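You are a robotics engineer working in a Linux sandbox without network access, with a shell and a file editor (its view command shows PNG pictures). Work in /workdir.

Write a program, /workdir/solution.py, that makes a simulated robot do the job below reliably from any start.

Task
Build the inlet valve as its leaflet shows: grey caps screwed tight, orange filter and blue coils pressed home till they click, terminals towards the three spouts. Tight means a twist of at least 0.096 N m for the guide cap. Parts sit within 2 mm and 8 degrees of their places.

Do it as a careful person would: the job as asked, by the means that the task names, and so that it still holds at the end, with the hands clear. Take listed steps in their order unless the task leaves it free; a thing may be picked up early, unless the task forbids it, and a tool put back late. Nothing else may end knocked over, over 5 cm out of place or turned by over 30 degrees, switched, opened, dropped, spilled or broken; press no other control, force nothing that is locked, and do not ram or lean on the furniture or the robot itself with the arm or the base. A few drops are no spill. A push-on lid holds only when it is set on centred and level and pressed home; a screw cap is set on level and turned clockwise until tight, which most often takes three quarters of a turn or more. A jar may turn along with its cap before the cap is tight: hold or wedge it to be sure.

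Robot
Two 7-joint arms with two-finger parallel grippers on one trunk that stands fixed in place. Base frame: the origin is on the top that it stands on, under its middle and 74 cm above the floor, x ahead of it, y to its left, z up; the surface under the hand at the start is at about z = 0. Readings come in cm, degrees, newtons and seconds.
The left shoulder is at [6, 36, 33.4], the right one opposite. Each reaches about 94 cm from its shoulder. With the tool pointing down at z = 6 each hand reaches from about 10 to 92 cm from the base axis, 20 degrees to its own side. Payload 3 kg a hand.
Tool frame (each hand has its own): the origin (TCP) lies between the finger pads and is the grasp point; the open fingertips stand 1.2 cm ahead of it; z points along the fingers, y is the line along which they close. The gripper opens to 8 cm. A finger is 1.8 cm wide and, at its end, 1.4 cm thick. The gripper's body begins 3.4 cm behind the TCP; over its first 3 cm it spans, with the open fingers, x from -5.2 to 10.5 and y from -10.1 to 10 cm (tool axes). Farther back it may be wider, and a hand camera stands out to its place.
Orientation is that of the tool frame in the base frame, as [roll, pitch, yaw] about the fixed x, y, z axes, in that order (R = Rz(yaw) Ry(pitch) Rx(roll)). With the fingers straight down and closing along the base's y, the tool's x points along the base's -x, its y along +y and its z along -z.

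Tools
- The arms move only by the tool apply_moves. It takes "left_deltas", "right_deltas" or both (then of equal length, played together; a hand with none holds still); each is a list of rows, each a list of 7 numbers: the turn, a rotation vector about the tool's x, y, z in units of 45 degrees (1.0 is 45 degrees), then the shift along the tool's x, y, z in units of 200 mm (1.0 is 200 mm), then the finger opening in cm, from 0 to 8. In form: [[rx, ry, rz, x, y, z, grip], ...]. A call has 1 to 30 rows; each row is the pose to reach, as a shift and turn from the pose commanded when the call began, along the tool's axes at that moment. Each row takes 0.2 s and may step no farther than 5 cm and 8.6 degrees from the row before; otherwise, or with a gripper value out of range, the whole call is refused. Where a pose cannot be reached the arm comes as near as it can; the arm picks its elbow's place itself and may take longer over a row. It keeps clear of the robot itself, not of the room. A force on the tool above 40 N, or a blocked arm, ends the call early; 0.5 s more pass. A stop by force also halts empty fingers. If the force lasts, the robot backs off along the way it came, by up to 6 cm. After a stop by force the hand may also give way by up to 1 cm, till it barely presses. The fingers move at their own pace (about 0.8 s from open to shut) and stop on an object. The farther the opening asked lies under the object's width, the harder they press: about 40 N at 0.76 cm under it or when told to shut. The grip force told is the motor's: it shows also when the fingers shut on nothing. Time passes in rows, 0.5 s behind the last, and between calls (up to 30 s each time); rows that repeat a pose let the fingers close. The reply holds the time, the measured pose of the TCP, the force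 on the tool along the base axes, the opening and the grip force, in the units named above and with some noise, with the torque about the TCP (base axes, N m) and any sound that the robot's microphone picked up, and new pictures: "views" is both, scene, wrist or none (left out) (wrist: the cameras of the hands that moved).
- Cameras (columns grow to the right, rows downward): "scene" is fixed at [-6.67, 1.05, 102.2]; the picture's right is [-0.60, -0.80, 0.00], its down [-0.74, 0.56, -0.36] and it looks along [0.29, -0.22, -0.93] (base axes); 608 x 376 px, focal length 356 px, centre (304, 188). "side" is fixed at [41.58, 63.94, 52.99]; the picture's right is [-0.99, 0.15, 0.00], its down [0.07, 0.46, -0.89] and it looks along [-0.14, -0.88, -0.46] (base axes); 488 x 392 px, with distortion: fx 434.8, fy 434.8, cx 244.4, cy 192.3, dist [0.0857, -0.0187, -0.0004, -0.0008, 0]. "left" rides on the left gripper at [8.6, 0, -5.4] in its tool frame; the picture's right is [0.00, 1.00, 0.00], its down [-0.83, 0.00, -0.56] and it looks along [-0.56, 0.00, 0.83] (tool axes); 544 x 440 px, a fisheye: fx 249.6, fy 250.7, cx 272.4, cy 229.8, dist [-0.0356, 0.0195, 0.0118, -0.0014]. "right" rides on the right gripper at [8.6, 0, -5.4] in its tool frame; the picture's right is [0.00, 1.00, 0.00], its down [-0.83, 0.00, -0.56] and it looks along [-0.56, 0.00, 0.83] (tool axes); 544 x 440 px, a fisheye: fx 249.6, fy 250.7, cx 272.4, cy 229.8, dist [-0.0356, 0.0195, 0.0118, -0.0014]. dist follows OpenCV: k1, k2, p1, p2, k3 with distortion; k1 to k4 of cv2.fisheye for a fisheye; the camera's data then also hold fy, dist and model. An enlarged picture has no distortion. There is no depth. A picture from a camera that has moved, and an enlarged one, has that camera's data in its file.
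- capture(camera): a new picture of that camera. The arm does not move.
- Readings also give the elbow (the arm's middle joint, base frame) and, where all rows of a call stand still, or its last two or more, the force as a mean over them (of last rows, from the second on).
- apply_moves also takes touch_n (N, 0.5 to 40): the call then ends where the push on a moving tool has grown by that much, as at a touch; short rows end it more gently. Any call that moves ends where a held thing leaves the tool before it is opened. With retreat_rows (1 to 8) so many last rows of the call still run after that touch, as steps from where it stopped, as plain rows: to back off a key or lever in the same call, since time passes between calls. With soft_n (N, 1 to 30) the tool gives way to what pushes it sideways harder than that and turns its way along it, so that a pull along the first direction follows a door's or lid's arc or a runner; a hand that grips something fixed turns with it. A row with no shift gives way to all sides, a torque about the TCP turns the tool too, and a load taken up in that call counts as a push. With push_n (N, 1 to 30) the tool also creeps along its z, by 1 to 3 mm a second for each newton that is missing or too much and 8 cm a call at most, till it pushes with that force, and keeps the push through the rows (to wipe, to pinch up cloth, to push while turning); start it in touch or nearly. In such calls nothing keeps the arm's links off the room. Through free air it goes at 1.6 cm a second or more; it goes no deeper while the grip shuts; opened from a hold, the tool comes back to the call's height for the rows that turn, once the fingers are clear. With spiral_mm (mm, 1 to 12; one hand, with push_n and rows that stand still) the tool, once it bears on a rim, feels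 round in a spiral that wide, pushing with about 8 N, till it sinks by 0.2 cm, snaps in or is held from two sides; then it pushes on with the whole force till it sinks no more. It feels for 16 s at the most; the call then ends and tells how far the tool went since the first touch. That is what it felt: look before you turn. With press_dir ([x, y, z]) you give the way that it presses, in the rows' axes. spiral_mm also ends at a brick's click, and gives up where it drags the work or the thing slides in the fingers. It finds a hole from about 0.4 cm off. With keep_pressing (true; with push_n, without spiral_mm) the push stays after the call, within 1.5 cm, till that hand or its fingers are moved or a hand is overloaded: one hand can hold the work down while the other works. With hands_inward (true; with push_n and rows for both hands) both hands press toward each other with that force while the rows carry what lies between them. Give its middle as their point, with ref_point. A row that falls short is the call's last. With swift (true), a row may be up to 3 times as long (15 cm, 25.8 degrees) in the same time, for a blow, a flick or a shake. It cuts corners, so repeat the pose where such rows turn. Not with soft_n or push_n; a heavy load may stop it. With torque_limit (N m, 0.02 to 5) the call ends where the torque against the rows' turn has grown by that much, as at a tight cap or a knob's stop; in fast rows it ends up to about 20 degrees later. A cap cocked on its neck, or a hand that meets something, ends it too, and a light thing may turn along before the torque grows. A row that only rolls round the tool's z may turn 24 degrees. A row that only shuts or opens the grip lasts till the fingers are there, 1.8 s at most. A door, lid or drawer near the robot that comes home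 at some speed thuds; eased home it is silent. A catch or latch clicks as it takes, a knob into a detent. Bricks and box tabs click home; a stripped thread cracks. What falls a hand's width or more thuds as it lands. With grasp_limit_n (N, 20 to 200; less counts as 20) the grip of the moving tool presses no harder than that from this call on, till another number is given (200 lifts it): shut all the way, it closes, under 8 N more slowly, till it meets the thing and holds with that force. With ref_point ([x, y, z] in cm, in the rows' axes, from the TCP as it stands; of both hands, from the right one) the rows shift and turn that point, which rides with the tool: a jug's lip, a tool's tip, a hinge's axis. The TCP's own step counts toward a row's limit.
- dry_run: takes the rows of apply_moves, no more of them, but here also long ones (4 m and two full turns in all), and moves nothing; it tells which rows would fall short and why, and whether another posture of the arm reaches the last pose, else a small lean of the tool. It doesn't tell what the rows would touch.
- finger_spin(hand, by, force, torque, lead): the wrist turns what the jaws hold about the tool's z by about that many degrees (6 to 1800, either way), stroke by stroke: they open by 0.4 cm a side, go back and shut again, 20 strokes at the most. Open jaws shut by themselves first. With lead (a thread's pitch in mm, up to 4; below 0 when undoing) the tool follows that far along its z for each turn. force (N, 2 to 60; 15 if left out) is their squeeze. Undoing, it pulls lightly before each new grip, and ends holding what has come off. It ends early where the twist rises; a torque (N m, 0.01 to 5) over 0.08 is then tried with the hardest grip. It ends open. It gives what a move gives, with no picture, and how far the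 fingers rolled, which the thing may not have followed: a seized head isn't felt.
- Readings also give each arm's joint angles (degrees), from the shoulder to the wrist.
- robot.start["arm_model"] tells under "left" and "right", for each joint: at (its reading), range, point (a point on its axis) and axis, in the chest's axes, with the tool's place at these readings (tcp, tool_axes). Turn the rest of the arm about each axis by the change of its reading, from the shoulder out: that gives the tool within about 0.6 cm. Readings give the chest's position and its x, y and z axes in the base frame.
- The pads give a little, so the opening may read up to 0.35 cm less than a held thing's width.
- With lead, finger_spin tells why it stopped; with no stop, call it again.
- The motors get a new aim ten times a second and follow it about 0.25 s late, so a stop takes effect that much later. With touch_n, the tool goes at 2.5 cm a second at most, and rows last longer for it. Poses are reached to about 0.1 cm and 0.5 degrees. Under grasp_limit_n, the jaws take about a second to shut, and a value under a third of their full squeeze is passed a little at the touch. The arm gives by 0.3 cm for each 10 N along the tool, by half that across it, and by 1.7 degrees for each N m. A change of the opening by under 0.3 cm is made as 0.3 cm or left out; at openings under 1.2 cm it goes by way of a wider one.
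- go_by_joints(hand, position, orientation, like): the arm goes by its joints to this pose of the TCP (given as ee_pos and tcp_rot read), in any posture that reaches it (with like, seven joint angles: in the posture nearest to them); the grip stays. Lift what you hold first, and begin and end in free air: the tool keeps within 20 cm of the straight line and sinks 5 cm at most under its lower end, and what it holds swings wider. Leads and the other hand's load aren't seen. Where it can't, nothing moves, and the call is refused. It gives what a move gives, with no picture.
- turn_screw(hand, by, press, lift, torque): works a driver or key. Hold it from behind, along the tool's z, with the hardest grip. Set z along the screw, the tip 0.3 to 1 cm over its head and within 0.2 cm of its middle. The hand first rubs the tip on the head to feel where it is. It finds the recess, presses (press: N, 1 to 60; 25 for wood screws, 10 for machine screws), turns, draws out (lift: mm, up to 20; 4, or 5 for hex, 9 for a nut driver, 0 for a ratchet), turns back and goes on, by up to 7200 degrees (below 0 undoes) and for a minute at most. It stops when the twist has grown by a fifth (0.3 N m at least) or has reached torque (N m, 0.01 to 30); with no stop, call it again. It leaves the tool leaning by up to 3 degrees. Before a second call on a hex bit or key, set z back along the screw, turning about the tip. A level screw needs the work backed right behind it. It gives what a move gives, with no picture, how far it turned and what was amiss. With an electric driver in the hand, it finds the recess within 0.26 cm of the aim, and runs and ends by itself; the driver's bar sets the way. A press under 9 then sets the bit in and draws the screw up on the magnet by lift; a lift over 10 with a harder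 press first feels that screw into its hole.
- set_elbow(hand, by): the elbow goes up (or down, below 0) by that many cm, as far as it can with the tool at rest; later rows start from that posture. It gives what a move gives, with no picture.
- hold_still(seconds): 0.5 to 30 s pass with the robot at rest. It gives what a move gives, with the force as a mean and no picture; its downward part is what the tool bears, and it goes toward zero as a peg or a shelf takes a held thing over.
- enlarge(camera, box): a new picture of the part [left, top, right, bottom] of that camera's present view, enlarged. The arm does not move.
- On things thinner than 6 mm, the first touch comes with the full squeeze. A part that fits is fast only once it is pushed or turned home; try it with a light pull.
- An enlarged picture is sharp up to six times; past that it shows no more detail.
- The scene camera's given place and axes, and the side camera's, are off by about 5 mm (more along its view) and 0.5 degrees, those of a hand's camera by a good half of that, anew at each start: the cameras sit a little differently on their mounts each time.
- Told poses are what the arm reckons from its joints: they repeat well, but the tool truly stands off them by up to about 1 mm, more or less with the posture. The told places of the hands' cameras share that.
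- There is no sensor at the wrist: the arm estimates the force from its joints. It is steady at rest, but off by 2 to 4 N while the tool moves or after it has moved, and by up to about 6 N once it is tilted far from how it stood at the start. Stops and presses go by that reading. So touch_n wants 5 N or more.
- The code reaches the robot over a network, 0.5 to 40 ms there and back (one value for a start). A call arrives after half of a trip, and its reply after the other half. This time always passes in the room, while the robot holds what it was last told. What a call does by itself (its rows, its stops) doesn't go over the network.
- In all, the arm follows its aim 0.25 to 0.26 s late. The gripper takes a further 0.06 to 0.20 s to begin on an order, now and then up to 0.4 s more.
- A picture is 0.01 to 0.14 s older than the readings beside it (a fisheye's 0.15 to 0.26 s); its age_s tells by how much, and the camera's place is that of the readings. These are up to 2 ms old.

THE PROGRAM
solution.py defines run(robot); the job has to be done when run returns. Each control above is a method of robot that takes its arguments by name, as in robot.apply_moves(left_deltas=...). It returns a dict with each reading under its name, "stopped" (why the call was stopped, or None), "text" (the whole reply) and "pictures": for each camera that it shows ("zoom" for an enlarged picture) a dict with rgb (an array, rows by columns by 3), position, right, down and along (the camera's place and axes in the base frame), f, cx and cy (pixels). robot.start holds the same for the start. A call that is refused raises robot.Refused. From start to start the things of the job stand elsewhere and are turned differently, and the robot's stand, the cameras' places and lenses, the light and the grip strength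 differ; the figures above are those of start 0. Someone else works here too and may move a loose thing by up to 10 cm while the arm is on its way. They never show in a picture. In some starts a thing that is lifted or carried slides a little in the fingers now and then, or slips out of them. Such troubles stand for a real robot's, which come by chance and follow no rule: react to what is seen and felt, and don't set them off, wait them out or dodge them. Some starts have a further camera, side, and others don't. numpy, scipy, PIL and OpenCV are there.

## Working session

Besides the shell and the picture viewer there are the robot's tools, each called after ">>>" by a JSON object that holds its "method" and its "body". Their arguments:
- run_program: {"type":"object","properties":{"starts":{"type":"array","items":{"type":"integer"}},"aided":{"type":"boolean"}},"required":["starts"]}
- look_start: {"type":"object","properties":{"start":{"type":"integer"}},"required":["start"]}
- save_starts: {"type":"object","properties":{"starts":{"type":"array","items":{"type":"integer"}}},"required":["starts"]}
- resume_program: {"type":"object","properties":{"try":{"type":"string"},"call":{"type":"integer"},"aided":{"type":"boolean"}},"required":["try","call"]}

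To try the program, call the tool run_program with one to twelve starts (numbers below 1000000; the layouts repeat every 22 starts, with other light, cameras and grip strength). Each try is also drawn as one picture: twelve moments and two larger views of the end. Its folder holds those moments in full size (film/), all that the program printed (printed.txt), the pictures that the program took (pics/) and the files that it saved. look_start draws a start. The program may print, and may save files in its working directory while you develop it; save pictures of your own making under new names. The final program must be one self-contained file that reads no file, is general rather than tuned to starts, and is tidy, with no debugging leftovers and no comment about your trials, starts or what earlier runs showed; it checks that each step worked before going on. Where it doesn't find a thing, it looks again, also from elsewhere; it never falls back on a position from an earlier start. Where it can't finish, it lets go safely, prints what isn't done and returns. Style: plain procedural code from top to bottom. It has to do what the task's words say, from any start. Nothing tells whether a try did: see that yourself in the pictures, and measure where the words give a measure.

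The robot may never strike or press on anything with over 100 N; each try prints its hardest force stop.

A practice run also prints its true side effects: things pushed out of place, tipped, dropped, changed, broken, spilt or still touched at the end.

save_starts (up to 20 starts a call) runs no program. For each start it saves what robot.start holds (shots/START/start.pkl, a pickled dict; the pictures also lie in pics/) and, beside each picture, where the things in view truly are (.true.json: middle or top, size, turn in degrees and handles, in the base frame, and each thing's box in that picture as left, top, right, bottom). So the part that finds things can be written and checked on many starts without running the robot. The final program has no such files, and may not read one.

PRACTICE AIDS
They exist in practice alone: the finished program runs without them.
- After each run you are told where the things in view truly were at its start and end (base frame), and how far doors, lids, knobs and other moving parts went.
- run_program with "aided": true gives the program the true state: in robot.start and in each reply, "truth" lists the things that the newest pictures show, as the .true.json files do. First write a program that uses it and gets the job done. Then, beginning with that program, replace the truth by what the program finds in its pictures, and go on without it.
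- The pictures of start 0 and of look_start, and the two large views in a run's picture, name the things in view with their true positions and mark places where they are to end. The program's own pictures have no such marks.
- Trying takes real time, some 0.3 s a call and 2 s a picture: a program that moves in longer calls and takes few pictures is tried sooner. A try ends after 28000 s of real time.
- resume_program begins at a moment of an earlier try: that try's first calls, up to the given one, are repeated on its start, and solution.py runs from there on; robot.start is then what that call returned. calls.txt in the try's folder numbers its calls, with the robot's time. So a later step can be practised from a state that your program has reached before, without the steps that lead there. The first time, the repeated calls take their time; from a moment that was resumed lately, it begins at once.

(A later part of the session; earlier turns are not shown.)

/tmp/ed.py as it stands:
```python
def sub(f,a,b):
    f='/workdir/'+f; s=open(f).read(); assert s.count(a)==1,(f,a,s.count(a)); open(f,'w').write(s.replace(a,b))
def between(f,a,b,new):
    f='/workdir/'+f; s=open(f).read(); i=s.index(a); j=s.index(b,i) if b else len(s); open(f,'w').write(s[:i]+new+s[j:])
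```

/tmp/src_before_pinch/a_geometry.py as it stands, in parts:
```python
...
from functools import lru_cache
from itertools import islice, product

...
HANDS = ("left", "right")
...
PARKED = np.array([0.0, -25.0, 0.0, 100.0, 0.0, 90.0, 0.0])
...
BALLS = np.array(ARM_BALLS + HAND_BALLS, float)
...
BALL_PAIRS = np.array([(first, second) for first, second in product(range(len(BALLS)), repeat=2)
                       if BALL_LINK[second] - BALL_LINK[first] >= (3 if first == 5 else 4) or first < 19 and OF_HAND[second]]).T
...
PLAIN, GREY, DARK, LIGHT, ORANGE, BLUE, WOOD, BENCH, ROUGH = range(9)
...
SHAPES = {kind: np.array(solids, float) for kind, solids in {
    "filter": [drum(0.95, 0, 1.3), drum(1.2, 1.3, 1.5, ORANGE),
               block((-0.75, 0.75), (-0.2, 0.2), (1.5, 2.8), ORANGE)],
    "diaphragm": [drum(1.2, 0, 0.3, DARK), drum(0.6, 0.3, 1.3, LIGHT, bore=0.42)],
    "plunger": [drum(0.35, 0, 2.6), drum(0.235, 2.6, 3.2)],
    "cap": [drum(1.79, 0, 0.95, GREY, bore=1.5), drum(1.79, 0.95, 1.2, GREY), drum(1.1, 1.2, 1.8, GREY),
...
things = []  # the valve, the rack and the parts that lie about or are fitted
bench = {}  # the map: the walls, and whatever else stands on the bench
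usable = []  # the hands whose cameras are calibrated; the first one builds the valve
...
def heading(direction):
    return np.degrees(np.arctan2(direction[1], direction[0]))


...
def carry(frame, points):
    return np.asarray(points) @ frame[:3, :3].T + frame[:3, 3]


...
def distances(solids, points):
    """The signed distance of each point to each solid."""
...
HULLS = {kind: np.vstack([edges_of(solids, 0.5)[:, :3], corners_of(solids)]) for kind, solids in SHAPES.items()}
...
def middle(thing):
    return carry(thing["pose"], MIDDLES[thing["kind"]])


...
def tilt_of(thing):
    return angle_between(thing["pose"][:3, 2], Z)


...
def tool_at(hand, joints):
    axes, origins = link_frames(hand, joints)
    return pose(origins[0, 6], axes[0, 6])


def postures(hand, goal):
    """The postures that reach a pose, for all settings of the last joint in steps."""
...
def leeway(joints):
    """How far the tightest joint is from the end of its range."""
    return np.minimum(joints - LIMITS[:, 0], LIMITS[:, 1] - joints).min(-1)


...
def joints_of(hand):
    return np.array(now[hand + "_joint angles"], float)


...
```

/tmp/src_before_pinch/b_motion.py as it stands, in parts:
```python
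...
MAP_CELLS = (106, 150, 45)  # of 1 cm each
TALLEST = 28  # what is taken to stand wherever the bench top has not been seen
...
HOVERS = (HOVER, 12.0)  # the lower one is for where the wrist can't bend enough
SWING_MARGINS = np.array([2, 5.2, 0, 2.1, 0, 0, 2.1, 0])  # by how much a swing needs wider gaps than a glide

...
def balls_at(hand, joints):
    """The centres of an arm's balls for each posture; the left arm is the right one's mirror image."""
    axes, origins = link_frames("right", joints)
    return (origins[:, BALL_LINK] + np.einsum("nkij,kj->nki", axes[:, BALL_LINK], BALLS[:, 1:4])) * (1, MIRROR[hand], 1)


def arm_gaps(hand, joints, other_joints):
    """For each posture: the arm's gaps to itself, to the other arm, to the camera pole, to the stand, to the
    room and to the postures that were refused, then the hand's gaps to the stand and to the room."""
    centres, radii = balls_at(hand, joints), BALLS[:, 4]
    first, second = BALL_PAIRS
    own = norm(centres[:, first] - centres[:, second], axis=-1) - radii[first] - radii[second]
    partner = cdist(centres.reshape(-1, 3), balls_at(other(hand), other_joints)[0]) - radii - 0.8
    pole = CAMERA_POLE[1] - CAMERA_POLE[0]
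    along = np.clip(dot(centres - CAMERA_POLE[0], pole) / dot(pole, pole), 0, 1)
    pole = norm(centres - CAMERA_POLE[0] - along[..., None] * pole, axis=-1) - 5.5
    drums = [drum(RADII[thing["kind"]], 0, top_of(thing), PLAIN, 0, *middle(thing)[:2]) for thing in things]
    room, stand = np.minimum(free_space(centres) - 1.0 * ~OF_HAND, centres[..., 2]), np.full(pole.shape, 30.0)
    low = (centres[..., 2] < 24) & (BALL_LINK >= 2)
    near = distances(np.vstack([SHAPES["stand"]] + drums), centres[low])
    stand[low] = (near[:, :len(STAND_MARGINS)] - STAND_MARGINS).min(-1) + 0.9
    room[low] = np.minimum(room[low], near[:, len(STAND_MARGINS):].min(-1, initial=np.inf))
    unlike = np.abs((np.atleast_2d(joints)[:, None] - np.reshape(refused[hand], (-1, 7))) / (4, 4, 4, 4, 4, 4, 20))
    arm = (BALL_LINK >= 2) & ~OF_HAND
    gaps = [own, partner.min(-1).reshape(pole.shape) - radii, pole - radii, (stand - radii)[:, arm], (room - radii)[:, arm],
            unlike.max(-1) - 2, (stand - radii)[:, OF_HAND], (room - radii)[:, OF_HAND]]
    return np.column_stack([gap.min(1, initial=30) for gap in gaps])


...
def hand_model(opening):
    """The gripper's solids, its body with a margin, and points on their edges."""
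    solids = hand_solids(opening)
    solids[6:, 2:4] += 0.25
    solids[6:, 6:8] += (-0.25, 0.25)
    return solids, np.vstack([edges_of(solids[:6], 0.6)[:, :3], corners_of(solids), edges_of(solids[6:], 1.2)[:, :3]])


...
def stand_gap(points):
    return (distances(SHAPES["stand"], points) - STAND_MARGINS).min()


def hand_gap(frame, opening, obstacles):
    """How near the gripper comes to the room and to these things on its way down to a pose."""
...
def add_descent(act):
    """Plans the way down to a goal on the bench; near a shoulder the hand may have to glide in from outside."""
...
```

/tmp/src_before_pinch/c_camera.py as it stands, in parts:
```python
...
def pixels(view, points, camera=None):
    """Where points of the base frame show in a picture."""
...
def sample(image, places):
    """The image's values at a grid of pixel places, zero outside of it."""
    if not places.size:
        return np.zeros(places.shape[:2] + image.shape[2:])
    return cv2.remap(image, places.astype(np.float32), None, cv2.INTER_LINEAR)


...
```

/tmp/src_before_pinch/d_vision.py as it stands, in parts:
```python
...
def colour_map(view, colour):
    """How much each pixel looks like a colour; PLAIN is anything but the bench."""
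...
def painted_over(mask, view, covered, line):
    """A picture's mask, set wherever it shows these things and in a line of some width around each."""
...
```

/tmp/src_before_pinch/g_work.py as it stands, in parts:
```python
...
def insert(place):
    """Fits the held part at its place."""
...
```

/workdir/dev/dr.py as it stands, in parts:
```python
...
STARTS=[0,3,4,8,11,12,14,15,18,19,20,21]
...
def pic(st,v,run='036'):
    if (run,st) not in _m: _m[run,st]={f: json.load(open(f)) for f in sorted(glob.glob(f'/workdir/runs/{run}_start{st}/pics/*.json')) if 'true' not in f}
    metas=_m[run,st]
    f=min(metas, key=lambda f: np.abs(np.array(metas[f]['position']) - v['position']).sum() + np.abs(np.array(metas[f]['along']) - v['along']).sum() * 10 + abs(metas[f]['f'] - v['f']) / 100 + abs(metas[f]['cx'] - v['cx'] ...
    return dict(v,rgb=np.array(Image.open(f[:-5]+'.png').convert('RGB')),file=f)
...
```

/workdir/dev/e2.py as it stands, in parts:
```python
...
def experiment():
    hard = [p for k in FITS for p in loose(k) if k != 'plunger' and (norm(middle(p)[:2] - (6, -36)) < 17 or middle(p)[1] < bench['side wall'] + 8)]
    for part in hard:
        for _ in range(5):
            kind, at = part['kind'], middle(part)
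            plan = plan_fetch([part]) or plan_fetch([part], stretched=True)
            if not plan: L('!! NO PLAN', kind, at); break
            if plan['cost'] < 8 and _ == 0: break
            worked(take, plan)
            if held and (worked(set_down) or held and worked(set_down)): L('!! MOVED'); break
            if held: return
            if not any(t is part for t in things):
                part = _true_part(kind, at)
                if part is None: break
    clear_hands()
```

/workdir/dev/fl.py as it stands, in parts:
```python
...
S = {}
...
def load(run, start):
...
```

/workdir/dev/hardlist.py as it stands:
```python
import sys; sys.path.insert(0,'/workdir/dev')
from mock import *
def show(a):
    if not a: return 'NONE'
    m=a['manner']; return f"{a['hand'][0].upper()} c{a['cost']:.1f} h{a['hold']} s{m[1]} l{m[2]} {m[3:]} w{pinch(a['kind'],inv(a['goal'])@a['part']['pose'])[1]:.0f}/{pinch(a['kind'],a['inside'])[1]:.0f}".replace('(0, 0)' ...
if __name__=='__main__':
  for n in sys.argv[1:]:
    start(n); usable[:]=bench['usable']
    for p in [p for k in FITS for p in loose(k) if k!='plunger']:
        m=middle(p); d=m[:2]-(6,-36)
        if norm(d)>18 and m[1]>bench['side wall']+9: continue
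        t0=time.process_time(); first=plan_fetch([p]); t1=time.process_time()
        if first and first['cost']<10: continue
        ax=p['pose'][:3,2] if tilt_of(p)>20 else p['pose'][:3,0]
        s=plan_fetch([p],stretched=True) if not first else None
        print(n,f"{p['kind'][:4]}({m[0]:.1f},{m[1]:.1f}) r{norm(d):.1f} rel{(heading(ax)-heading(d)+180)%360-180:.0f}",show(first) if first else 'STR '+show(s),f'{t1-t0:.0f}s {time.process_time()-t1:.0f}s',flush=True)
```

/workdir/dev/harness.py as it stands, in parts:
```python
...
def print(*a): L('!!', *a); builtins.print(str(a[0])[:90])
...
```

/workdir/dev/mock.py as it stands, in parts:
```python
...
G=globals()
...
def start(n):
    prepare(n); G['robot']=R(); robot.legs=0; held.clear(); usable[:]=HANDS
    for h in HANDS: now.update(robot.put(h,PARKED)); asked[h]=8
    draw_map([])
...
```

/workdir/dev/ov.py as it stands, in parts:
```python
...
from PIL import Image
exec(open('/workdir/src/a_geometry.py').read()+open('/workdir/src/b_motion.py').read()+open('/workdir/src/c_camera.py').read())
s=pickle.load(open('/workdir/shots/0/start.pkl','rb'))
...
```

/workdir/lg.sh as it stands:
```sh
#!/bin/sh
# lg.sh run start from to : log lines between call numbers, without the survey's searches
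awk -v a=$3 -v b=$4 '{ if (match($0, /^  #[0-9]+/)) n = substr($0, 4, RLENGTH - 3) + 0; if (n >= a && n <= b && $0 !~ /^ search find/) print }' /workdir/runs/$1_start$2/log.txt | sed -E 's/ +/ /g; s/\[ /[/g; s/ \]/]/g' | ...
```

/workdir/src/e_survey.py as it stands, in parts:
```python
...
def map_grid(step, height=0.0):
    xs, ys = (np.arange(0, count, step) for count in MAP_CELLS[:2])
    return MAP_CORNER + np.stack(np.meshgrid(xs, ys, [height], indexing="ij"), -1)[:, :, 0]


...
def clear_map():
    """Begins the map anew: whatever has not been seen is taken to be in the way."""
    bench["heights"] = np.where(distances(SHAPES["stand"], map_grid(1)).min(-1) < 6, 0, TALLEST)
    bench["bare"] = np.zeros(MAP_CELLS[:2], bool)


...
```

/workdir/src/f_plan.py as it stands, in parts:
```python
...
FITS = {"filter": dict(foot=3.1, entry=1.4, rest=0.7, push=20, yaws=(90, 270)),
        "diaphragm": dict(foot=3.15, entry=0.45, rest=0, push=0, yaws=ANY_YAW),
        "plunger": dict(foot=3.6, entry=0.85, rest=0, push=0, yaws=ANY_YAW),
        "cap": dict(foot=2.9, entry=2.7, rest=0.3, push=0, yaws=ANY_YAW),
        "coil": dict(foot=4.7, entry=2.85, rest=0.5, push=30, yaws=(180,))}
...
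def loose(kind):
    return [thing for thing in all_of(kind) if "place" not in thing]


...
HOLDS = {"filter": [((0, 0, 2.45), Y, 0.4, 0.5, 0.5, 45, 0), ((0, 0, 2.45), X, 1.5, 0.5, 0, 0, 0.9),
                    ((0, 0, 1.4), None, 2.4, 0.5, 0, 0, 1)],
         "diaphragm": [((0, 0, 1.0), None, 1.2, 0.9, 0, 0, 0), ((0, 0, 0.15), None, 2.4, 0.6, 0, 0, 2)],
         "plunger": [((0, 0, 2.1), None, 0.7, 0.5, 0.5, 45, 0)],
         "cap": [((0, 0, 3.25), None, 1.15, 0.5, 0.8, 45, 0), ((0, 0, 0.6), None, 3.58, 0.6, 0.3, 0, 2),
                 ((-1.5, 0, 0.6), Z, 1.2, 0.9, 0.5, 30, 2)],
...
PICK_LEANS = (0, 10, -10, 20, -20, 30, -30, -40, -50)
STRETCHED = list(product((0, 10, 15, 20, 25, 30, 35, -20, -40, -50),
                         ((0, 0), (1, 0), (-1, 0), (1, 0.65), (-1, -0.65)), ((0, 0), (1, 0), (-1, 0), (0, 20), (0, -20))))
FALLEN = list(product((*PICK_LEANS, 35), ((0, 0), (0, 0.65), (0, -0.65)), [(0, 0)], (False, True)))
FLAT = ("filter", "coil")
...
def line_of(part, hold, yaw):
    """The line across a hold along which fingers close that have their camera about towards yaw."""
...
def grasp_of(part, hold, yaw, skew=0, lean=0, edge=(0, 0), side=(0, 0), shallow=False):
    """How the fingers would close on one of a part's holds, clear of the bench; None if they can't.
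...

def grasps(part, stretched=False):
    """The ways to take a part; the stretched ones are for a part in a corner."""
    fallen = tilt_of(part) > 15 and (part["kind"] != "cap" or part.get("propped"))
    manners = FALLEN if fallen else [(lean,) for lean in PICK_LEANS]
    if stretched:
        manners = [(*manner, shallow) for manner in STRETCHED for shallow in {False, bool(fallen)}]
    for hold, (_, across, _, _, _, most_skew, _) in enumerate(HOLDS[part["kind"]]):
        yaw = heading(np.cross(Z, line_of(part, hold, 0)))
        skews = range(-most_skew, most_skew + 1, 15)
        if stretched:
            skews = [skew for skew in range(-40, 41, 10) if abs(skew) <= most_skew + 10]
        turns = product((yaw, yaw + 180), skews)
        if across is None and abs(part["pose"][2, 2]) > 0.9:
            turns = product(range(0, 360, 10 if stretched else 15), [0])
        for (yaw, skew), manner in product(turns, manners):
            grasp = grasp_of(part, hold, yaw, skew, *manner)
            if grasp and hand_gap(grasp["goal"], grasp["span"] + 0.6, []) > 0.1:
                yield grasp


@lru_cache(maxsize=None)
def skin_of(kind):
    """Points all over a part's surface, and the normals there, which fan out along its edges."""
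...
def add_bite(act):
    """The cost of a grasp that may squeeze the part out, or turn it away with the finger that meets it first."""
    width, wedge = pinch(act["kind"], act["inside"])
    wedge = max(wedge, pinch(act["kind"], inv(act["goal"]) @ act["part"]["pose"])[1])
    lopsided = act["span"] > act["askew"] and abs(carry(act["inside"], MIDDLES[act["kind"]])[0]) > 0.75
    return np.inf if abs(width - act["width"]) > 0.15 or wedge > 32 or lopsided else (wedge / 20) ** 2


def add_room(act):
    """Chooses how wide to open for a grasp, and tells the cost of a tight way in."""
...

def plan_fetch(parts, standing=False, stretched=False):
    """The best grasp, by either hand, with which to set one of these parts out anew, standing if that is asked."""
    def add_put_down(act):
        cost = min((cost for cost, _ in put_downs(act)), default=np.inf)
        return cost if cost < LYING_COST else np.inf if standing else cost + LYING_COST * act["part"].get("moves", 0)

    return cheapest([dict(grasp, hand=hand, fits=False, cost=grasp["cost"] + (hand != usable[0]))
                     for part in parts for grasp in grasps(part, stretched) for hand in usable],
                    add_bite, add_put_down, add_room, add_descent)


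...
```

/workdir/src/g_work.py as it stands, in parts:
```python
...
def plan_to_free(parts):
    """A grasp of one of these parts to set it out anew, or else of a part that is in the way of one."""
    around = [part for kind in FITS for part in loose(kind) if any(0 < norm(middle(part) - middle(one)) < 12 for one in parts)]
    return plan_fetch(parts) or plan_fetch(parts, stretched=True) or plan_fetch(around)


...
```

View /workdir/runs/040_start5/film.png

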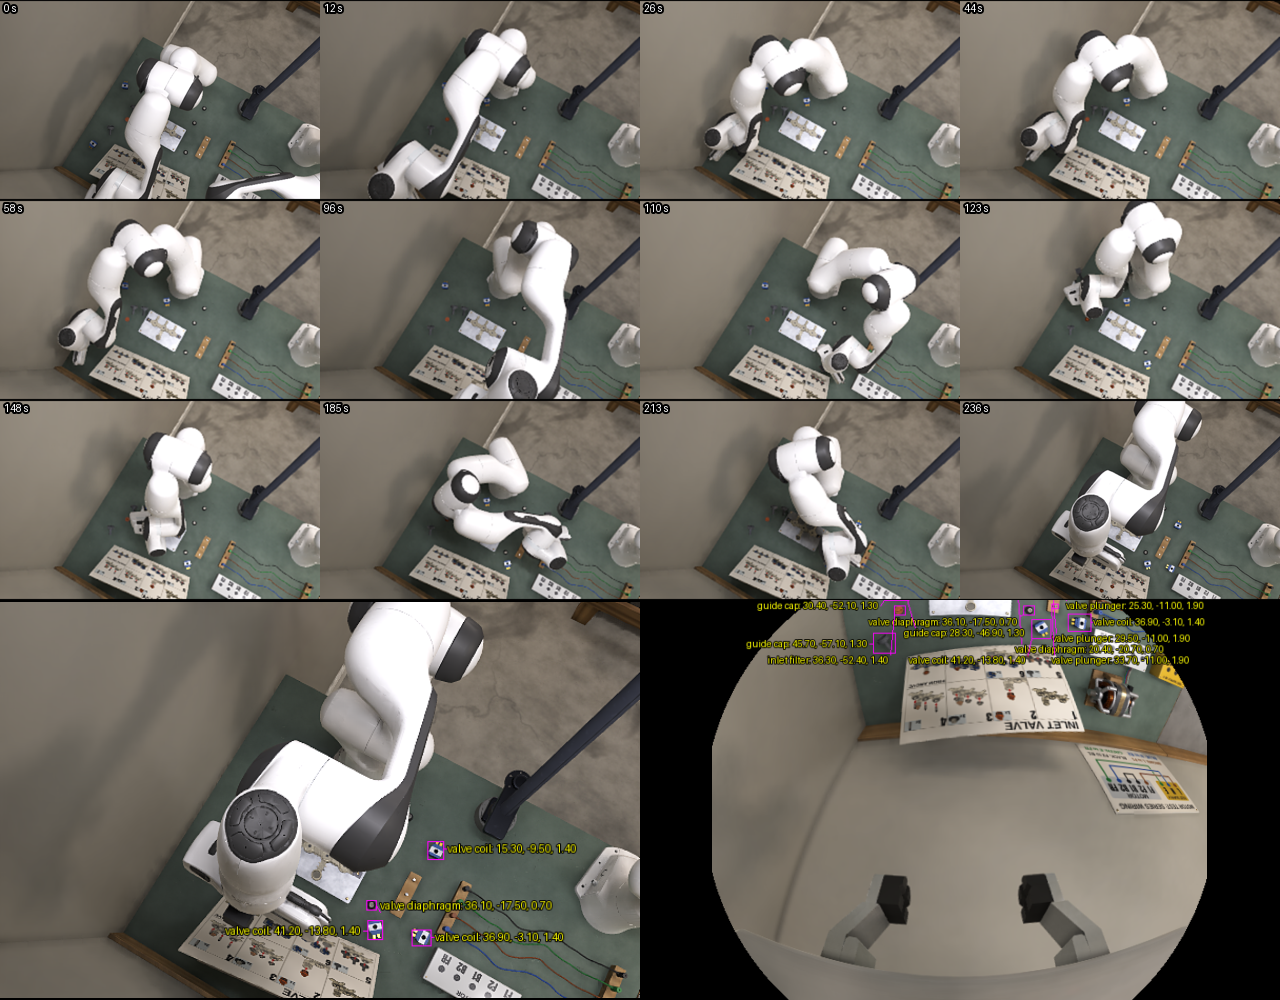

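```bash
cd /workdir; ./lg.sh 040 14 72 76 200 | grep -v "^ fit\|^ search"; cat > /tmp/q.py <<'E'
import sys; sys.path.insert(0,'/workdir/dev')
from mock import *
np.set_printoptions(precision=2)
start(14); print(bench['side wall'])
for q in [(46,18,-65,163,156,-5,-75),(44,24,-59,167,143,1,-57),(57,16,-64,167,130,-5,-40),(60,41,-47,166,135,-8,-195),(61,40,-48,167,133,-8,-193)]:
    q=np.array(q,float); T=tool_at('right',q); P=carry(T,hand_model(8.0)[1]); k=P[:,1].argmin()
    c=balls_at('right',q)[0]; r=BALLS[:,4]; f,s=BALL_PAIRS; own=norm(c[f]-c[s],axis=-1)-r[f]-r[s]; j=own.argmin()
    print(q,arm_gaps('right',q,PARKED)[0],'handminy',P[k].round(1),hand_model(8.0)[1][k],'ballminy',(c[:,1]-r).min().round(1),(c[:,1]-r).argmin(),'pair',f[j],s[j],'stand',stand_gap(P).round(2))
E
python /tmp/q.py
```

```text
 #72 124s go r dq 9 [45.45 -27.39 19.84] q[124 -8 -93 143 125 -28 -172] F[2.7, -1.8, -0.9] op 7.99 0.1
 #73 126s go r dq 9 [28.96 -6.15 20.83] q[132 -18 -72 142 148 -26 -192] F[0.8, -2.8, -0.9] op 7.99 0.0
 #74 129s go r dq 7 [20.34 -54.93 8.98] q[61 42 -47 166 136 -7 -195] F[6.2, 6.2, -1.5] op 7.99 0.0
-59.0
[ 46.  18. -65. 163. 156.  -5. -75.] [ 1.63 30.   19.41  5.08 -0.44 30.    3.97  1.86] handminy [ 23.8 -57.6  14.1] [-5.45  2.75 -4.35] ballminy -58.4 21 pair 0 23 stand 2.3
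[ 44.  24. -59. 167. 143.   1. -57.] [ 0.84 30.   19.27  4.11  1.26 30.    3.59  0.64] handminy [ 21.2 -58.6  12.7] [-5.45  2.75 -4.35] ballminy -57.9 38 pair 0 23 stand 1.81
[ 57.  16. -64. 167. 130.  -5. -40.] [ 2.08 30.   20.27  5.94  4.41 30.    4.63  2.4 ] handminy [ 25.9 -56.7  14.7] [-5.45  2.75 -4.35] ballminy -56.1 38 pair 0 23 stand 3.01
[  60.   41.  -47.  166.  135.   -8. -195.] [ 2.9  30.   20.54  2.91  6.05 30.    2.23 -0.35] handminy [ 20.9 -59.4  20.6] [10.85 -1.55 -5.95] ballminy -59.4 39 pair 0 23 stand 0.24
[  61.   40.  -48.  167.  133.   -8. -193.] [ 2.49 30.   20.64  3.01  5.92 30.    2.28 -0.47] handminy [ 20.8 -59.5  21. ] [10.85 -1.55 -5.95] ballminy -59.5 39 pair 0 23 stand 0.32
```

```bash
cd /workdir; python - <<'E'
exec(open('/workdir/dev/ed.py').read())
f='src/f_plan.py'
between(f,'STRETCHED = list(','FALLEN =','''STRETCHED = list(product((0, 10, 15, 20, 25, 30, 35, -20, -30, -40, -45, -50, -55),
                         ((0, 0), (1, 0), (-1, 0), (0, 10), (0, -10), (0, 20), (0, -20))))
EDGES = [(1, 0.65), (1, 0.3), (1, 0), (0.5, 0), (0, 0)]
''')
between(f,'def grasps(part','@lru_cache(maxsize=None)\ndef skin_of','''def is_clear(grasp):
    return grasp is not None and hand_gap(grasp["goal"], grasp["span"] + 0.6, []) > 0.1


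def bearings(part, step, more_skew=0):
    """The holds of a part, with the yaws and skews from which the fingers may come."""
    for hold, (_, across, _, _, _, most_skew, _) in enumerate(HOLDS[part["kind"]]):
        yaw, most = heading(np.cross(Z, line_of(part, hold, 0))), max(most_skew, more_skew)
        if across is None and abs(part["pose"][2, 2]) > 0.9:
            yield from product([hold], range(0, 360, step), [0])
        else:
            yield from product([hold], (yaw, yaw + 180), range(-most, most + 1, step))


def grasps(part):
    """The plain ways to take a part."""
    fallen = tilt_of(part) > 15 and (part["kind"] != "cap" or part.get("propped"))
    manners = FALLEN if fallen else [(lean,) for lean in PICK_LEANS]
    return filter(is_clear, (grasp_of(part, *bearing, *manner) for bearing in bearings(part, 15) for manner in manners))


def stretched_grasps(part):
    """The ways to take a part that lies in a corner."""
    shallows = {False, bool(part.get("propped"))}
    for bearing, (lean, side), shallow, sign in product(bearings(part, 5, 10), STRETCHED, shallows, (1, -1)):
        options = (grasp_of(part, *bearing, lean, (sign * a, sign * b), side, shallow) for a, b in EDGES[:len(EDGES) + min(sign, 0)])
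        yield from takewhile(is_clear, options)


''')
sub(f,'def plan_fetch(parts, standing=False, stretched=False):','def plan_fetch(parts, standing=False, ways_to_take=grasps):')
sub(f,'for grasp in grasps(part, stretched) for hand','for grasp in ways_to_take(part) for hand')
sub('src/g_work.py','plan_fetch(parts, stretched=True)','plan_fetch(parts, ways_to_take=stretched_grasps)')
sub('dev/e2.py','stretched=True','ways_to_take=stretched_grasps')
sub('dev/hardlist.py','stretched=True','ways_to_take=stretched_grasps')
sub('src/a_geometry.py','import islice, product','import islice, product, takewhile')
sub('src/b_motion.py','SWING_MARGINS = np.array([2, 5.2','SWING_MARGINS = np.array([1, 5.2')
sub('src/b_motion.py','axis=-1) - radii[first] - radii[second]','axis=-1) - radii[first] - radii[second] - 1')
E
cat > dev/stages.py <<'E'
import sys; sys.path.insert(0,'/workdir/dev')
from hardlist import *
import collections
for a in sys.argv[1:]:
    n,x,y=map(float,a.split(',')); start(int(n)); usable[:]=bench['usable']
    p=min([p for k in FITS for p in loose(k)],key=lambda p:norm(middle(p)[:2]-(x,y)))
    t0=time.process_time(); gs=list(stretched_grasps(p)); print(a,p['kind'],'gen',len(gs),f'{time.process_time()-t0:.0f}s',end='; ')
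    for name,f in (('bite',add_bite),('room',add_room)):
        t0=time.process_time(); out=[]
        for g in gs:
            c=f(g)
            if c<np.inf: g['cost']+=c; out.append(g)
        gs=out; print(name,len(gs),f'{time.process_time()-t0:.0f}s',end='; ')
    gs=[dict(g,hand=h) for g in gs for h in HANDS]; t0=time.process_time(); out=[]
    for g in gs:
        c=add_descent(g)
        if c<np.inf: g['cost']+=c; out.append(g)
    print('descent',len(out),f'{time.process_time()-t0:.0f}s')
    for g in sorted(out,key=lambda g:g['cost'])[:4]: print('    ',show(g))
E
export OMP_NUM_THREADS=1 OPENBLAS_NUM_THREADS=1
(timeout 560 python dev/stages.py 2,12,-49 11,17.7,-34 19,35,-57 > /tmp/h1.txt 2>&1 & timeout 560 python dev/stages.py 14,19,-55 13,17,-42 5,18,-39 > /tmp/h2.txt 2>&1; wait); cat /tmp/h1.txt /tmp/h2.txt
```

```text
2,12,-49 cap gen 23 15s; bite 8 0s; room 7 0s; descent 2 1s
     R c28.7 h2 s5 l0 ((1 0.65) (0 -20) ) w26/0
     R c29.4 h2 s10 l10 ((1 0) (0 -20) ) w27/0
11,17.7,-34 coil gen 204 20s; bite 177 0s; room 2 2s; descent 3 0s
     L c20.7 h2 s40 l35 ((1 0.3) (0 -10) ) w23/0
     R c25.1 h2 s40 l35 ((1 0.3) (0 -10) ) w23/0
     L c27.4 h2 s45 l35 ((1 0.65) - ) w23/0
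19,35,-57 cap gen 43 15s; bite 12 0s; room 7 0s; descent 2 0s
     R c14.8 h1 s10 l-50 (- (0 20) ) w18/1
     R c16.0 h1 s10 l-50 ((0.5 0) (0 20) ) w12/1
14,19,-55 coil gen 1161 19s; bite 805 1s; room 478 6s; descent 83 68s
     R c15.5 h2 s10 l35 ((1 0.3) (0 10) ) w4/0
     R c16.0 h1 s10 l25 ((1 0.65) (0 10) ) w12/0
     R c16.3 h1 s15 l25 ((1 0.3) (0 10) ) w17/0
     R c16.4 h1 s15 l25 ((1 0.65) (0 10) ) w17/0
13,17,-42 cap gen 2591 15s; bite 972 2s; room 572 8s; descent 157 83s
     R c17.1 h2 s0 l35 ((1 0) (0 10) ) w19/0
     L c17.2 h2 s0 l35 ((1 0.3) (0 -20) ) w6/0
     L c17.3 h2 s0 l35 ((1 0) (0 -20) ) w14/0
     R c17.4 h2 s15 l-50 ((1 0.65) (0 -10) ) w6/0
5,18,-39 coil gen 750 16s; bite 492 1s; room 3 3s; descent 3 1s
     R c22.0 h0 s-30 l-55 ((1 0.65) (0 -20) ) w8/0
     R c22.9 h0 s-35 l-55 ((1 0.65) (0 -20) ) w11/0
     R c29.6 h2 s45 l-55 ((1 0.65) (0 -20) ) w13/0
```

```bash
cd /workdir; python - <<'E'
exec(open('/workdir/dev/ed.py').read())
f='src/f_plan.py'
sub(f,'''    shallows = {False, bool(part.get("propped"))}
''','')
sub(f,'STRETCHED, shallows, (1, -1))','STRETCHED, (False, True), (1, -1))')
E
cat > dev/stages.py <<'E'
import sys; sys.path.insert(0,'/workdir/dev')
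from hardlist import *
import collections
for a in sys.argv[1:]:
    n,x,y=map(float,a.split(',')); start(int(n)); usable[:]=bench['usable']
    p=min([p for k in FITS for p in loose(k)],key=lambda p:norm(middle(p)[:2]-(x,y)))
    t0=time.process_time(); gs=list(stretched_grasps(p)); print(a,p['kind'],'gen',len(gs),f'{time.process_time()-t0:.0f}s',end='; ')
    every=list(things)
    for name,f in (('bite',add_bite),('room',add_room)):
        if name=='room': things[:]=[t for t in every if t is p or t['kind'] in ('valve','rack')]
        t0=time.process_time(); out=[]
        for g in gs:
            c=f(g)
            if c<np.inf: g['cost']+=c; out.append(g)
        gs=out; print(name,len(gs),f'{time.process_time()-t0:.0f}s',end='; ')
    gs=[dict(g,hand=h) for g in gs for h in HANDS]; t0=time.process_time(); out=[]
    for g in gs:
        c=add_descent(g)
        if c<np.inf: g['cost']+=c; out.append(g)
    print('descent',len(out),f'{time.process_time()-t0:.0f}s')
    for g in sorted(out,key=lambda g:g['cost'])[:6]: print('    ',show(g),[(t['kind'],middle(t)[:2].round().tolist()) for t in every if t is not p and hand_gap(g['goal'],g['opening'],[t])<.1])
E
export OMP_NUM_THREADS=1 OPENBLAS_NUM_THREADS=1
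(timeout 560 python dev/stages.py 2,12,-49 11,17.7,-34  > /tmp/h1.txt 2>&1 & timeout 560 python dev/stages.py 5,18,-39 19,35,-57 > /tmp/h2.txt 2>&1; wait); cat /tmp/h1.txt /tmp/h2.txt
```

```text
2,12,-49 cap gen 48 27s; bite 13 0s; room 12 0s; descent 2 1s
     R c28.7 h2 s5 l0 ((1 0.65) (0 -20) ) w26/0 []
     R c29.4 h2 s10 l10 ((1 0) (0 -20) ) w27/0 []
11,17.7,-34 coil gen 606 36s; bite 429 1s; room 49 3s; descent 91 12s
     L c15.0 h0 s0 l-50 ((-1 0) (-1 0) True) w0/0 [('coil', [18.0, -26.0])]
     L c15.6 h0 s5 l-50 ((-1 0) (-1 0) True) w2/0 [('coil', [18.0, -26.0])]
     L c15.6 h0 s-5 l-50 ((-1 0) (-1 0) True) w2/0 [('coil', [18.0, -26.0])]
     L c16.5 h0 s-10 l-50 ((-1 0) (-1 0) True) w12/0 [('coil', [18.0, -26.0])]
     L c17.2 h0 s-15 l-50 ((-1 0) (-1 0) True) w12/0 [('coil', [18.0, -26.0])]
     R c17.4 h0 s0 l-50 ((-1 0) (-1 0) True) w0/0 [('coil', [18.0, -26.0])]
5,18,-39 coil gen 1905 36s; bite 1240 2s; room 125 8s; descent 70 18s
     L c18.5 h0 s-5 l-45 ((-1 -0.3) (0 -10) True) w15/0 [('cap', [28.0, -47.0])]
     R c18.9 h1 s0 l-45 ((-1 0) (1 0) True) w0/0 []
     R c19.0 h1 s10 l-50 ((-1 0) - True) w13/0 []
     R c19.1 h1 s0 l35 ((1 0.3) (-1 0) True) w0/0 [('cap', [28.0, -47.0])]
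     R c19.3 h1 s15 l-50 ((-1 0) - True) w13/0 []
     R c19.4 h0 s-5 l-45 ((-1 -0.3) (0 -10) True) w15/0 [('cap', [28.0, -47.0])]
19,35,-57 cap gen 112 28s; bite 38 0s; room 37 0s; descent 10 2s
     R c11.2 h1 s10 l-50 (- (0 20) ) w18/1 []
     R c11.8 h1 s10 l-50 ((0.5 0) (0 20) ) w12/1 []
     R c12.4 h1 s5 l-50 (- (0 20) True) w10/1 [('coil', [28.0, -44.0])]
     R c12.5 h1 s10 l-50 ((1 0) (0 20) ) w7/1 [('coil', [23.0, -52.0])]
     R c13.2 h1 s10 l-50 (- (0 20) True) w18/1 []
     R c13.8 h1 s5 l-50 ((0.5 0) (0 20) True) w5/1 [('coil', [28.0, -44.0])]
```

```bash
cd /workdir; ls -d runs/*_start2; for r in 035 036 037; do [ -d runs/${r}_start2 ] && grep -E "^(TAKE|PUT|!!|BUILDER)" runs/${r}_start2/log.txt | head -7 | cut -c1-170; done; cat > /tmp/q.py <<'E'
import sys; sys.path.insert(0,'/workdir/dev')
from hardlist import *
import mock
start(2); usable[:]=bench['usable']
p=min(loose('cap'),key=lambda p:norm(middle(p)[:2]-(12,-49)))
g=map_grid(1); H=bench['heights']
for x in range(-2,24,2): print(x, ' '.join(f"{H[int(x+15),int(y+100)]:2d}" for y in range(-62,-44)))
for wall in (-59,-59.6):
    bench['side wall']=wall
    gs=list(stretched_grasps(p)); print(wall,len(gs))
    for g in gs:
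        g['hand']='right'; b=add_bite(g); r=add_room(g)
        if b+r<np.inf:
            q=postures('right',g['goal']); G=arm_gaps('right',q,PARKED)[:,:6] if len(q) else np.zeros((1,6))-9; k=np.minimum(G.min(1),leeway(q)/3 if len(q) else 0).argmax()
            print('  ',show(g),f'{b:.1f} {r:.1f} {add_descent(g):.0f}',G[k],q[k].round() if len(q) else '')
    break
E
python /tmp/q.py
```

```text
runs/017_start2
runs/019_start2
runs/027_start2
runs/033_start2
runs/035_start2
runs/040_start2
BUILDER ['left', 'right'] {'left': (array([-0.23,  0.12,  0.23]), array([ 0.29, -0.01,  0.12])), 'right': (array([ 0.03,  0.4 , -0.74]), array([0.12, 0.16, 0.05]))} -59.0
TAKE cap right at [ 12.25 -49.33   1.31] hold 2 10 ((1, 0), (0, -20)) lean 10 fits False cost 41.8 open 4.7 way 2 h9 #80 real 713
TAKE cap right at [ 12.24 -49.4    1.31] hold 2 10 ((1, 0.65), (0, -20)) lean 10 fits False cost 37.2 open 4.7 way 2 h9 #86 real 840
!! the right hand was stopped in row 2 (right hand): the force on the tool passed its limit at 40 N (the readings are from after the stop); the commanded pose is now the 
PUT cap at [57.  6.  0.] lean -5 tilt 90 cost 20.8 goal z 4.33 #98
TAKE filter left at [ 46.15 -16.48   1.4 ] hold 1 0 ((0, 0), (0, 0)) lean -0 fits True cost 4.7 open 3.1 way 2 h14 #112 real 948
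TAKE diaphragm left at [ 20.11 -10.37   0.65] hold 0 0 ((0, 0), (0, 0)) lean -0 fits True cost 1.9 open 2.8 way 2 h14 #149 real 1038
-2 28 28 28 28  0  0  0  0  0  0  0  0  0  0  0  0  0  0
0 28 28 28 28  0  0  0  0  0  0  0  0  0  0  0  0  0  0
2 28 28 28 28  0  0  0  0  0  0  0  0  0  0  0  0  0  0
4 28 28 28 28  0  0  0  0  0  0  0  0  0  0  0  0  0  0
6 28 28 28 28  0  0  0  0  0  0  0  0  0  0  0  0  0  0
8 28 28 28 28  0  0  0  0  0  0  0  0  0  0  0  0  0  0
10 28 28 28  0  0  0  0  0  0  0  0  0  0  0  0  0  0  0
12 28 28 28  0  0  0  0  0  0  0  0  0  0  0  0  0  0  0
14 28 28 28 28  0  0  0  0  0  0  0  0  0  0  0  0  0  0
16 28 28 28 28  0  0  0  0  0  0  0  0  0  0  0  0  0  0
18 28 28 28 28  0  0  0  0  0  0  0  0  0  0  0  0  0  0
20 28 28 28 28  0  0  0  0  0  0  0  0  0  0  0  0  0  0
22 28 28 28  0  0  0  0  0  0  0  0  0  0  0  0  0  0  0
-59 48
   R c9.2 h2 s5 l0 ((1 0.65) (0 -20) ) w26/0 1.6 3.6 14 [ 2.9 30.  18.4  2.4  4.  30. ] [ 14.  24. -25. 167. 142.  -7.  83.]
   R c10.4 h2 s5 l25 ((-1 -0.65) (0 -20) ) w19/0 0.9 1.7 inf [ 4.8 30.  23.3  5.6 -5.5 30. ] [-50.  32.  20. 154. 142. -32.  58.]
   R c12.1 h2 s5 l25 ((-1 -0.3) (0 -20) True) w27/0 1.8 3.3 inf [ 5.2 30.  22.9  6.  -6.  30. ] [-46.  32.  15. 153. 146. -32.  53.]
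   R c8.8 h2 s10 l10 ((1 0.3) (-1 0) ) w7/0 0.1 1.0 inf [-3.7 30.  19.2  4.1 -3.7 30. ] [  -7.   24.  -61.  170. -112.  -20.  -87.]
   R c8.7 h2 s10 l10 ((1 0) (-1 0) ) w16/0 0.6 0.3 inf [ 4.1 30.  24.7  3.8 -3.9 30. ] [  97.  -20. -132.  167.  126.  -15.   68.]
   R c10.8 h2 s10 l10 ((1 0.3) (-1 0) True) w14/0 0.5 1.2 inf [-3.9 30.  19.   4.1 -3.7 30. ] [  -4.   25.  -64.  170. -111.  -21.  -87.]
   R c10.7 h2 s10 l10 ((1 0) (-1 0) True) w13/0 0.4 0.0 inf [-3.  30.  19.3  3.9 -4.  30. ] [  -9.   22.  -60.  170. -117.  -18.  -82.]
   R c9.7 h2 s10 l10 ((0.5 0) (-1 0) True) w15/0 0.6 3.7 inf [ 3.8 30.  25.3  3.6 -3.8 30. ] [-84.  19.  50. 168. 127. -15.  68.]
   R c9.8 h2 s10 l10 ((1 0) (0 -20) ) w27/0 1.9 2.8 15 [ 4.1 30.  20.4  3.6  2.8 30. ] [-22.  23.   6. 165. 129. -18.  83.]
   R c9.0 h2 s10 l15 ((0.5 0) (0 -20) ) w29/0 2.1 0.0 inf [ 4.5 30.  21.6  4.4 -0.  30. ] [-35.  26.  14. 161. 133. -23.  73.]
   R c9.3 h2 s15 l10 ((1 0.3) (-1 0) ) w17/0 0.7 0.7 inf [ 4.2 30.  25.3  3.9 -3.6 30. ] [-82.  20.  49. 168. 123. -16.  68.]
   R c11.3 h2 s15 l10 ((1 0.3) (-1 0) True) w19/0 0.9 0.8 inf [ 4.2 30.  25.3  3.9 -3.8 30. ] [-81.  19.  47. 167. 127. -16.  63.]
```

```bash
cd /workdir; ./lg.sh 035 2 90 99 200 | grep -v "^ fit\|^ search"; cat dev/maps.py; cat dev/dr.py; ls runs | awk -F_ '{print $1}' | uniq -c | tail -8; df -h /workdir | tail -1
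```

```text
 #91 180s ap r n1 [14.18 -49.6 8.95] q[-44 13 23 165 138 -28 67] F[-0.1, -0.5, 1.2] op 4.71 0.1
 #92 181s ap r n1 [14.16 -49.6 9.05] q[-44 12 23 166 138 -28 67] F[-0.4, -0.7, 0.0] op 4.71 0.1
 #93 182s ap r n3 {'touch_n': 8} [14.13 -49.52 7.05] q[-39 17 20 166 131 -25 77] F[0.9, -0.5, 1.4] op 4.71 0.1
 #94 184s ap r n4 {'touch_n': 8} [14.19 -49.55 4.04] q[-29 24 13 166 121 -20 90] F[-1.1, -0.9, 0.8] op 4.71 0.1
 #95 186s ap r n1 {'grasp_limit_n': 200} [14.18 -49.57 4.05] q[-29 24 13 166 121 -21 90] F[0.0, -0.2, 1.7] op 1.11 31.1
 #96 187s ap r n2 {'touch_n': 15} [14.16 -49.59 5.] q[-32 22 16 166 124 -22 86] F[-1.2, -0.9, 3.2] op 0.75 30.6 stopped in row 2 (right hand): the force on the tool passed its limit at 40 N (the readi
!! the right hand was stopped in row 2 (right hand): the force on the tool passed its limit at 40 N (the readings are from after the stop); the commanded pose is now the measured one
 #98 192s ap r n7 {'touch_n': 15} [14.19 -49.6 11.8] q[-47 6 24 165 146 -32 55] F[0.0, 0.0, -0.1] op 0.54 31.3
STEP #98
PUT cap at [57. 6. 0.] lean -5 tilt 90 cost 20.8 goal z 4.33 #98
 #99 203s go r dq 4 [45.28 -16.79 20.53] q[-81 15 114 146 127 -6 106] F[1.7, 0.3, -2.1] op 0.54 31.7
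import sys; sys.path.insert(0,'/workdir/dev')
from mock import *
ims=[]
for n in sys.argv[1:]:
    prepare(n)
    r=[s for s in SURVEYS if s.endswith(f'start{n}')][0]; d=load(r); keep=list(things); setup(G,d); things[:]=keep; M=pickle.load(open('/workdir/dev/mounts2.pkl','rb'))
    for h in HANDS:
        now[h+'_joint angles']=PARKED
        if f'{n}{h[0]}' in M: mount[h]=M[f'{n}{h[0]}'][0]
    W=[v for v in d['views'] if v['name']=='wide']; clear_map(); draw_map(W); pickle.dump((things,bench),open(f'/workdir/dev/stock{n}.pkl','wb'))
    H=bench['heights']; im=cv2.resize(cv2.applyColorMap((H*9).astype(np.uint8),cv2.COLORMAP_JET)[::-1,::-1,::-1].copy(),None,fx=5,fy=5,interpolation=0)
    for t in things:
        for p in carry(t['pose'],HULLS[t['kind']])-MAP_CORNER: im[int(5*(105.5-p[0])),int(5*(149.5-p[1]))]=255
    ims.append(im[100:,50:700])
    if len(sys.argv)<4: ims.append(W[1]['rgb'])
mont(ims,'/workdir/v/a.png',2 if len(ims)<5 else 3,1 if len(ims)<5 else .8)
import sys; sys.path.insert(0,'/workdir/dev')
from fl import *
STARTS=[0,3,4,8,11,12,14,15,18,19,20,21]
_m={}
def pic(st,v,run='036'):
    if (run,st) not in _m: _m[run,st]={f: json.load(open(f)) for f in sorted(glob.glob(f'/workdir/runs/{run}_start{st}/pics/*.json')) if 'true' not in f}
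    metas=_m[run,st]
    f=min(metas, key=lambda f: np.abs(np.array(metas[f]['position']) - v['position']).sum() + np.abs(np.array(metas[f]['along']) - v['along']).sum() * 10 + abs(metas[f]['f'] - v['f']) / 100 + abs(metas[f]['cx'] - v['cx']) / 100+ abs(metas[f]['cy'] - v['cy']) / 100 + abs(int(os.path.basename(f)[:3])-v['n']*1.13)*1e-3)
    return dict(v,rgb=np.array(Image.open(f[:-5]+'.png').convert('RGB')),file=f)
def drops(st): return pickle.load(open(f'/workdir/runs/036_start{st}/drops.pkl','rb'))
def scans(st): return [pic(st,v) for v in pickle.load(open(f'/workdir/runs/036_start{st}/scans.pkl','rb'))]
def setup(st,d):
    S['things'][:]=[dict(t) for t in d['things']]; S['mount'].update(d['mount']); S['bench_tint'].update(d['tint'])
    return [pic(st,v) for v in d['views']]
     12 033
      6 034
     12 035
     12 036
      3 037
     12 038
      4 039
     12 040
/dev/vda        252G  5.3G   76G   7% /
```

```bash
cd /workdir; python - <<'E'
exec(open('/workdir/dev/ed.py').read())
between('src/e_survey.py','def clear_map():','def attempted','''def clear_map():
    """Begins the map anew: whatever has not been seen is taken to be in the way."""
    bench["passed"] = np.dstack([distances(SHAPES["stand"], map_grid(1)).min(-1) < 6] * TALLEST)
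    bench["bare"], bench["side edge"] = np.zeros(MAP_CELLS[:2], bool), np.inf


def draw_map(views):
    """Carves the room above the bench by the rays that reach it, and sets the walls where the bench ends."""
    grid, fine, passed = map_grid(1), map_grid(0.2)[::5], bench["passed"]
    for view in views:
        bare = cv2.morphologyEx((colour_map(view, BENCH) > 0.7).astype(np.uint8), cv2.MORPH_OPEN, np.ones((3, 3)))
        _, labels, stats, _ = cv2.connectedComponentsWithStats(bare, connectivity=4)
        bare = bare * (stats[:, cv2.CC_STAT_AREA] > 600)[labels]
        seen = sample(cv2.erode(bare, np.ones((3, 3))), pixels(view, fine)) > 0
        bench["bare"] |= seen[:, ::5]
        bench["side edge"] = fine[0, seen.sum(0) > 15, 1].min(initial=bench["side edge"])
        clear = cv2.erode(cv2.dilate(painted_over(bare, view, things, 9), np.ones((5, 5))), np.ones((9, 9)))
        passed |= np.dstack([sample(clear, pixels(view, grid + height * Z)) > 0 for height in range(TALLEST)])
    roofs = ~passed[..., :-1] & passed[..., 1:]
    heights = np.where(passed[..., 0], 0, np.where(roofs.any(-1), TALLEST - 1 - roofs[..., ::-1].argmax(-1), TALLEST))
    bench["distance"] = ndimage.distance_transform_edt(heights[..., None] <= np.arange(MAP_CELLS[2])) - 0.5
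    arms = np.vstack([balls_at(hand, posture)[0] for hand in HANDS for posture in (joints_of(hand), PARKED)])
    taken = [carry(thing["pose"], HULLS[thing["kind"]])[:, 1].min() - 0.2 for thing in things]
    bench["side wall"] = min(bench["side edge"], arms[:, 1].min() - 5, *taken)
    bench["far wall"] = grid[bench["bare"].sum(1) > 10, 0, 0].max(initial=arms[:, 0].max() + 8)


''')
E
cat > dev/maps.py <<'E'
"""rebuild dev/stock{n}.pkl maps from the runs' pictures; draws old and new heights"""
import sys; sys.path.insert(0,'/workdir/dev')
from dr import *
ims=[]
for n in map(int,sys.argv[1:]):
    run='038' if n in STARTS else '035'
    a,b=pickle.load(open(f'/workdir/runs/{run}_start{n}/stock.pkl','rb')); S['things'][:]=a; S['mount'].update(b['mount']); S['bench_tint'].update(b['tint'])
    for h in S['HANDS']: S['now'][h+'_joint angles']=S['PARKED']
    W=[pic(n,v,run) for v in b['views']]; S['clear_map'](); S['draw_map'](W); B=S['bench']
    H=(B['distance']<0).sum(-1); old=b['heights']
    ry=S['all_of']('rack')[0]['pose'][1,3]
    print(n,'old wall',b['side wall'],'new',round(B['side edge'],1),round(B['side wall'],1),'rack',round(ry,1),'cells higher',(H>old).sum())
    b.update({k:B[k] for k in ('passed','bare','side edge','side wall')}); b.pop('heights'); pickle.dump((a,b),open(f'/workdir/dev/stock{n}.pkl','wb'))
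    for h in (old,H):
        im=cv2.resize(cv2.applyColorMap((h*9).astype(np.uint8),cv2.COLORMAP_JET)[::-1,::-1,::-1].copy(),None,fx=3,fy=3,interpolation=0); ims.append(im[50:,:])
Image.fromarray(np.vstack([np.hstack(ims[i:i+2]) for i in range(0,min(len(ims),8),2)])).save('/workdir/v/a.png')
E
python dev/maps.py 5 0 1 2 3 4 6 7 8 9 10 11 12 13 14 15 16 17 18 19 20 21
```

```text
5 old wall -69.0 new -69.4 -69.4 rack -11.1 cells higher 370
0 old wall -54.0 new -54.2 -54.2 rack 3.9 cells higher 242
1 old wall -79.0 new -79.2 -79.2 rack -21.1 cells higher 292
2 old wall -59.0 new -59.2 -59.2 rack -1.2 cells higher 172
3 old wall -70.0 new -70.4 -70.4 rack -11.1 cells higher 247
4 old wall -59.0 new -59.0 -59.0 rack -0.9 cells higher 191
6 old wall -74.0 new -74.0 -74.0 rack -16.0 cells higher 305
7 old wall -79.0 new -79.2 -79.2 rack -21.0 cells higher 286
8 old wall -79.0 new -79.0 -79.0 rack -20.9 cells higher 263
9 old wall -59.0 new -59.2 -59.2 rack -1.0 cells higher 257
10 old wall -79.0 new -79.2 -79.2 rack -20.9 cells higher 217
11 old wall -59.0 new -59.0 -59.0 rack -0.9 cells higher 257
12 old wall -59.0 new -59.4 -59.4 rack -1.2 cells higher 221
13 old wall -59.0 new -59.2 -59.2 rack -0.9 cells higher 204
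14 old wall -59.0 new -59.0 -59.0 rack -1.0 cells higher 198
15 old wall -79.0 new -79.0 -79.0 rack -21.0 cells higher 212
16 old wall -79.0 new -79.0 -79.0 rack -20.9 cells higher 285
17 old wall -54.0 new -54.2 -54.2 rack 3.9 cells higher 254
18 old wall -59.0 new -59.2 -59.2 rack -1.0 cells higher 243
19 old wall -58.0 new -57.8 -59.2 rack 47.1 cells higher 616
20 old wall -59.0 new -59.2 -59.2 rack -1.0 cells higher 163
21 old wall -54.0 new -54.2 -54.2 rack 3.9 cells higher 254
```

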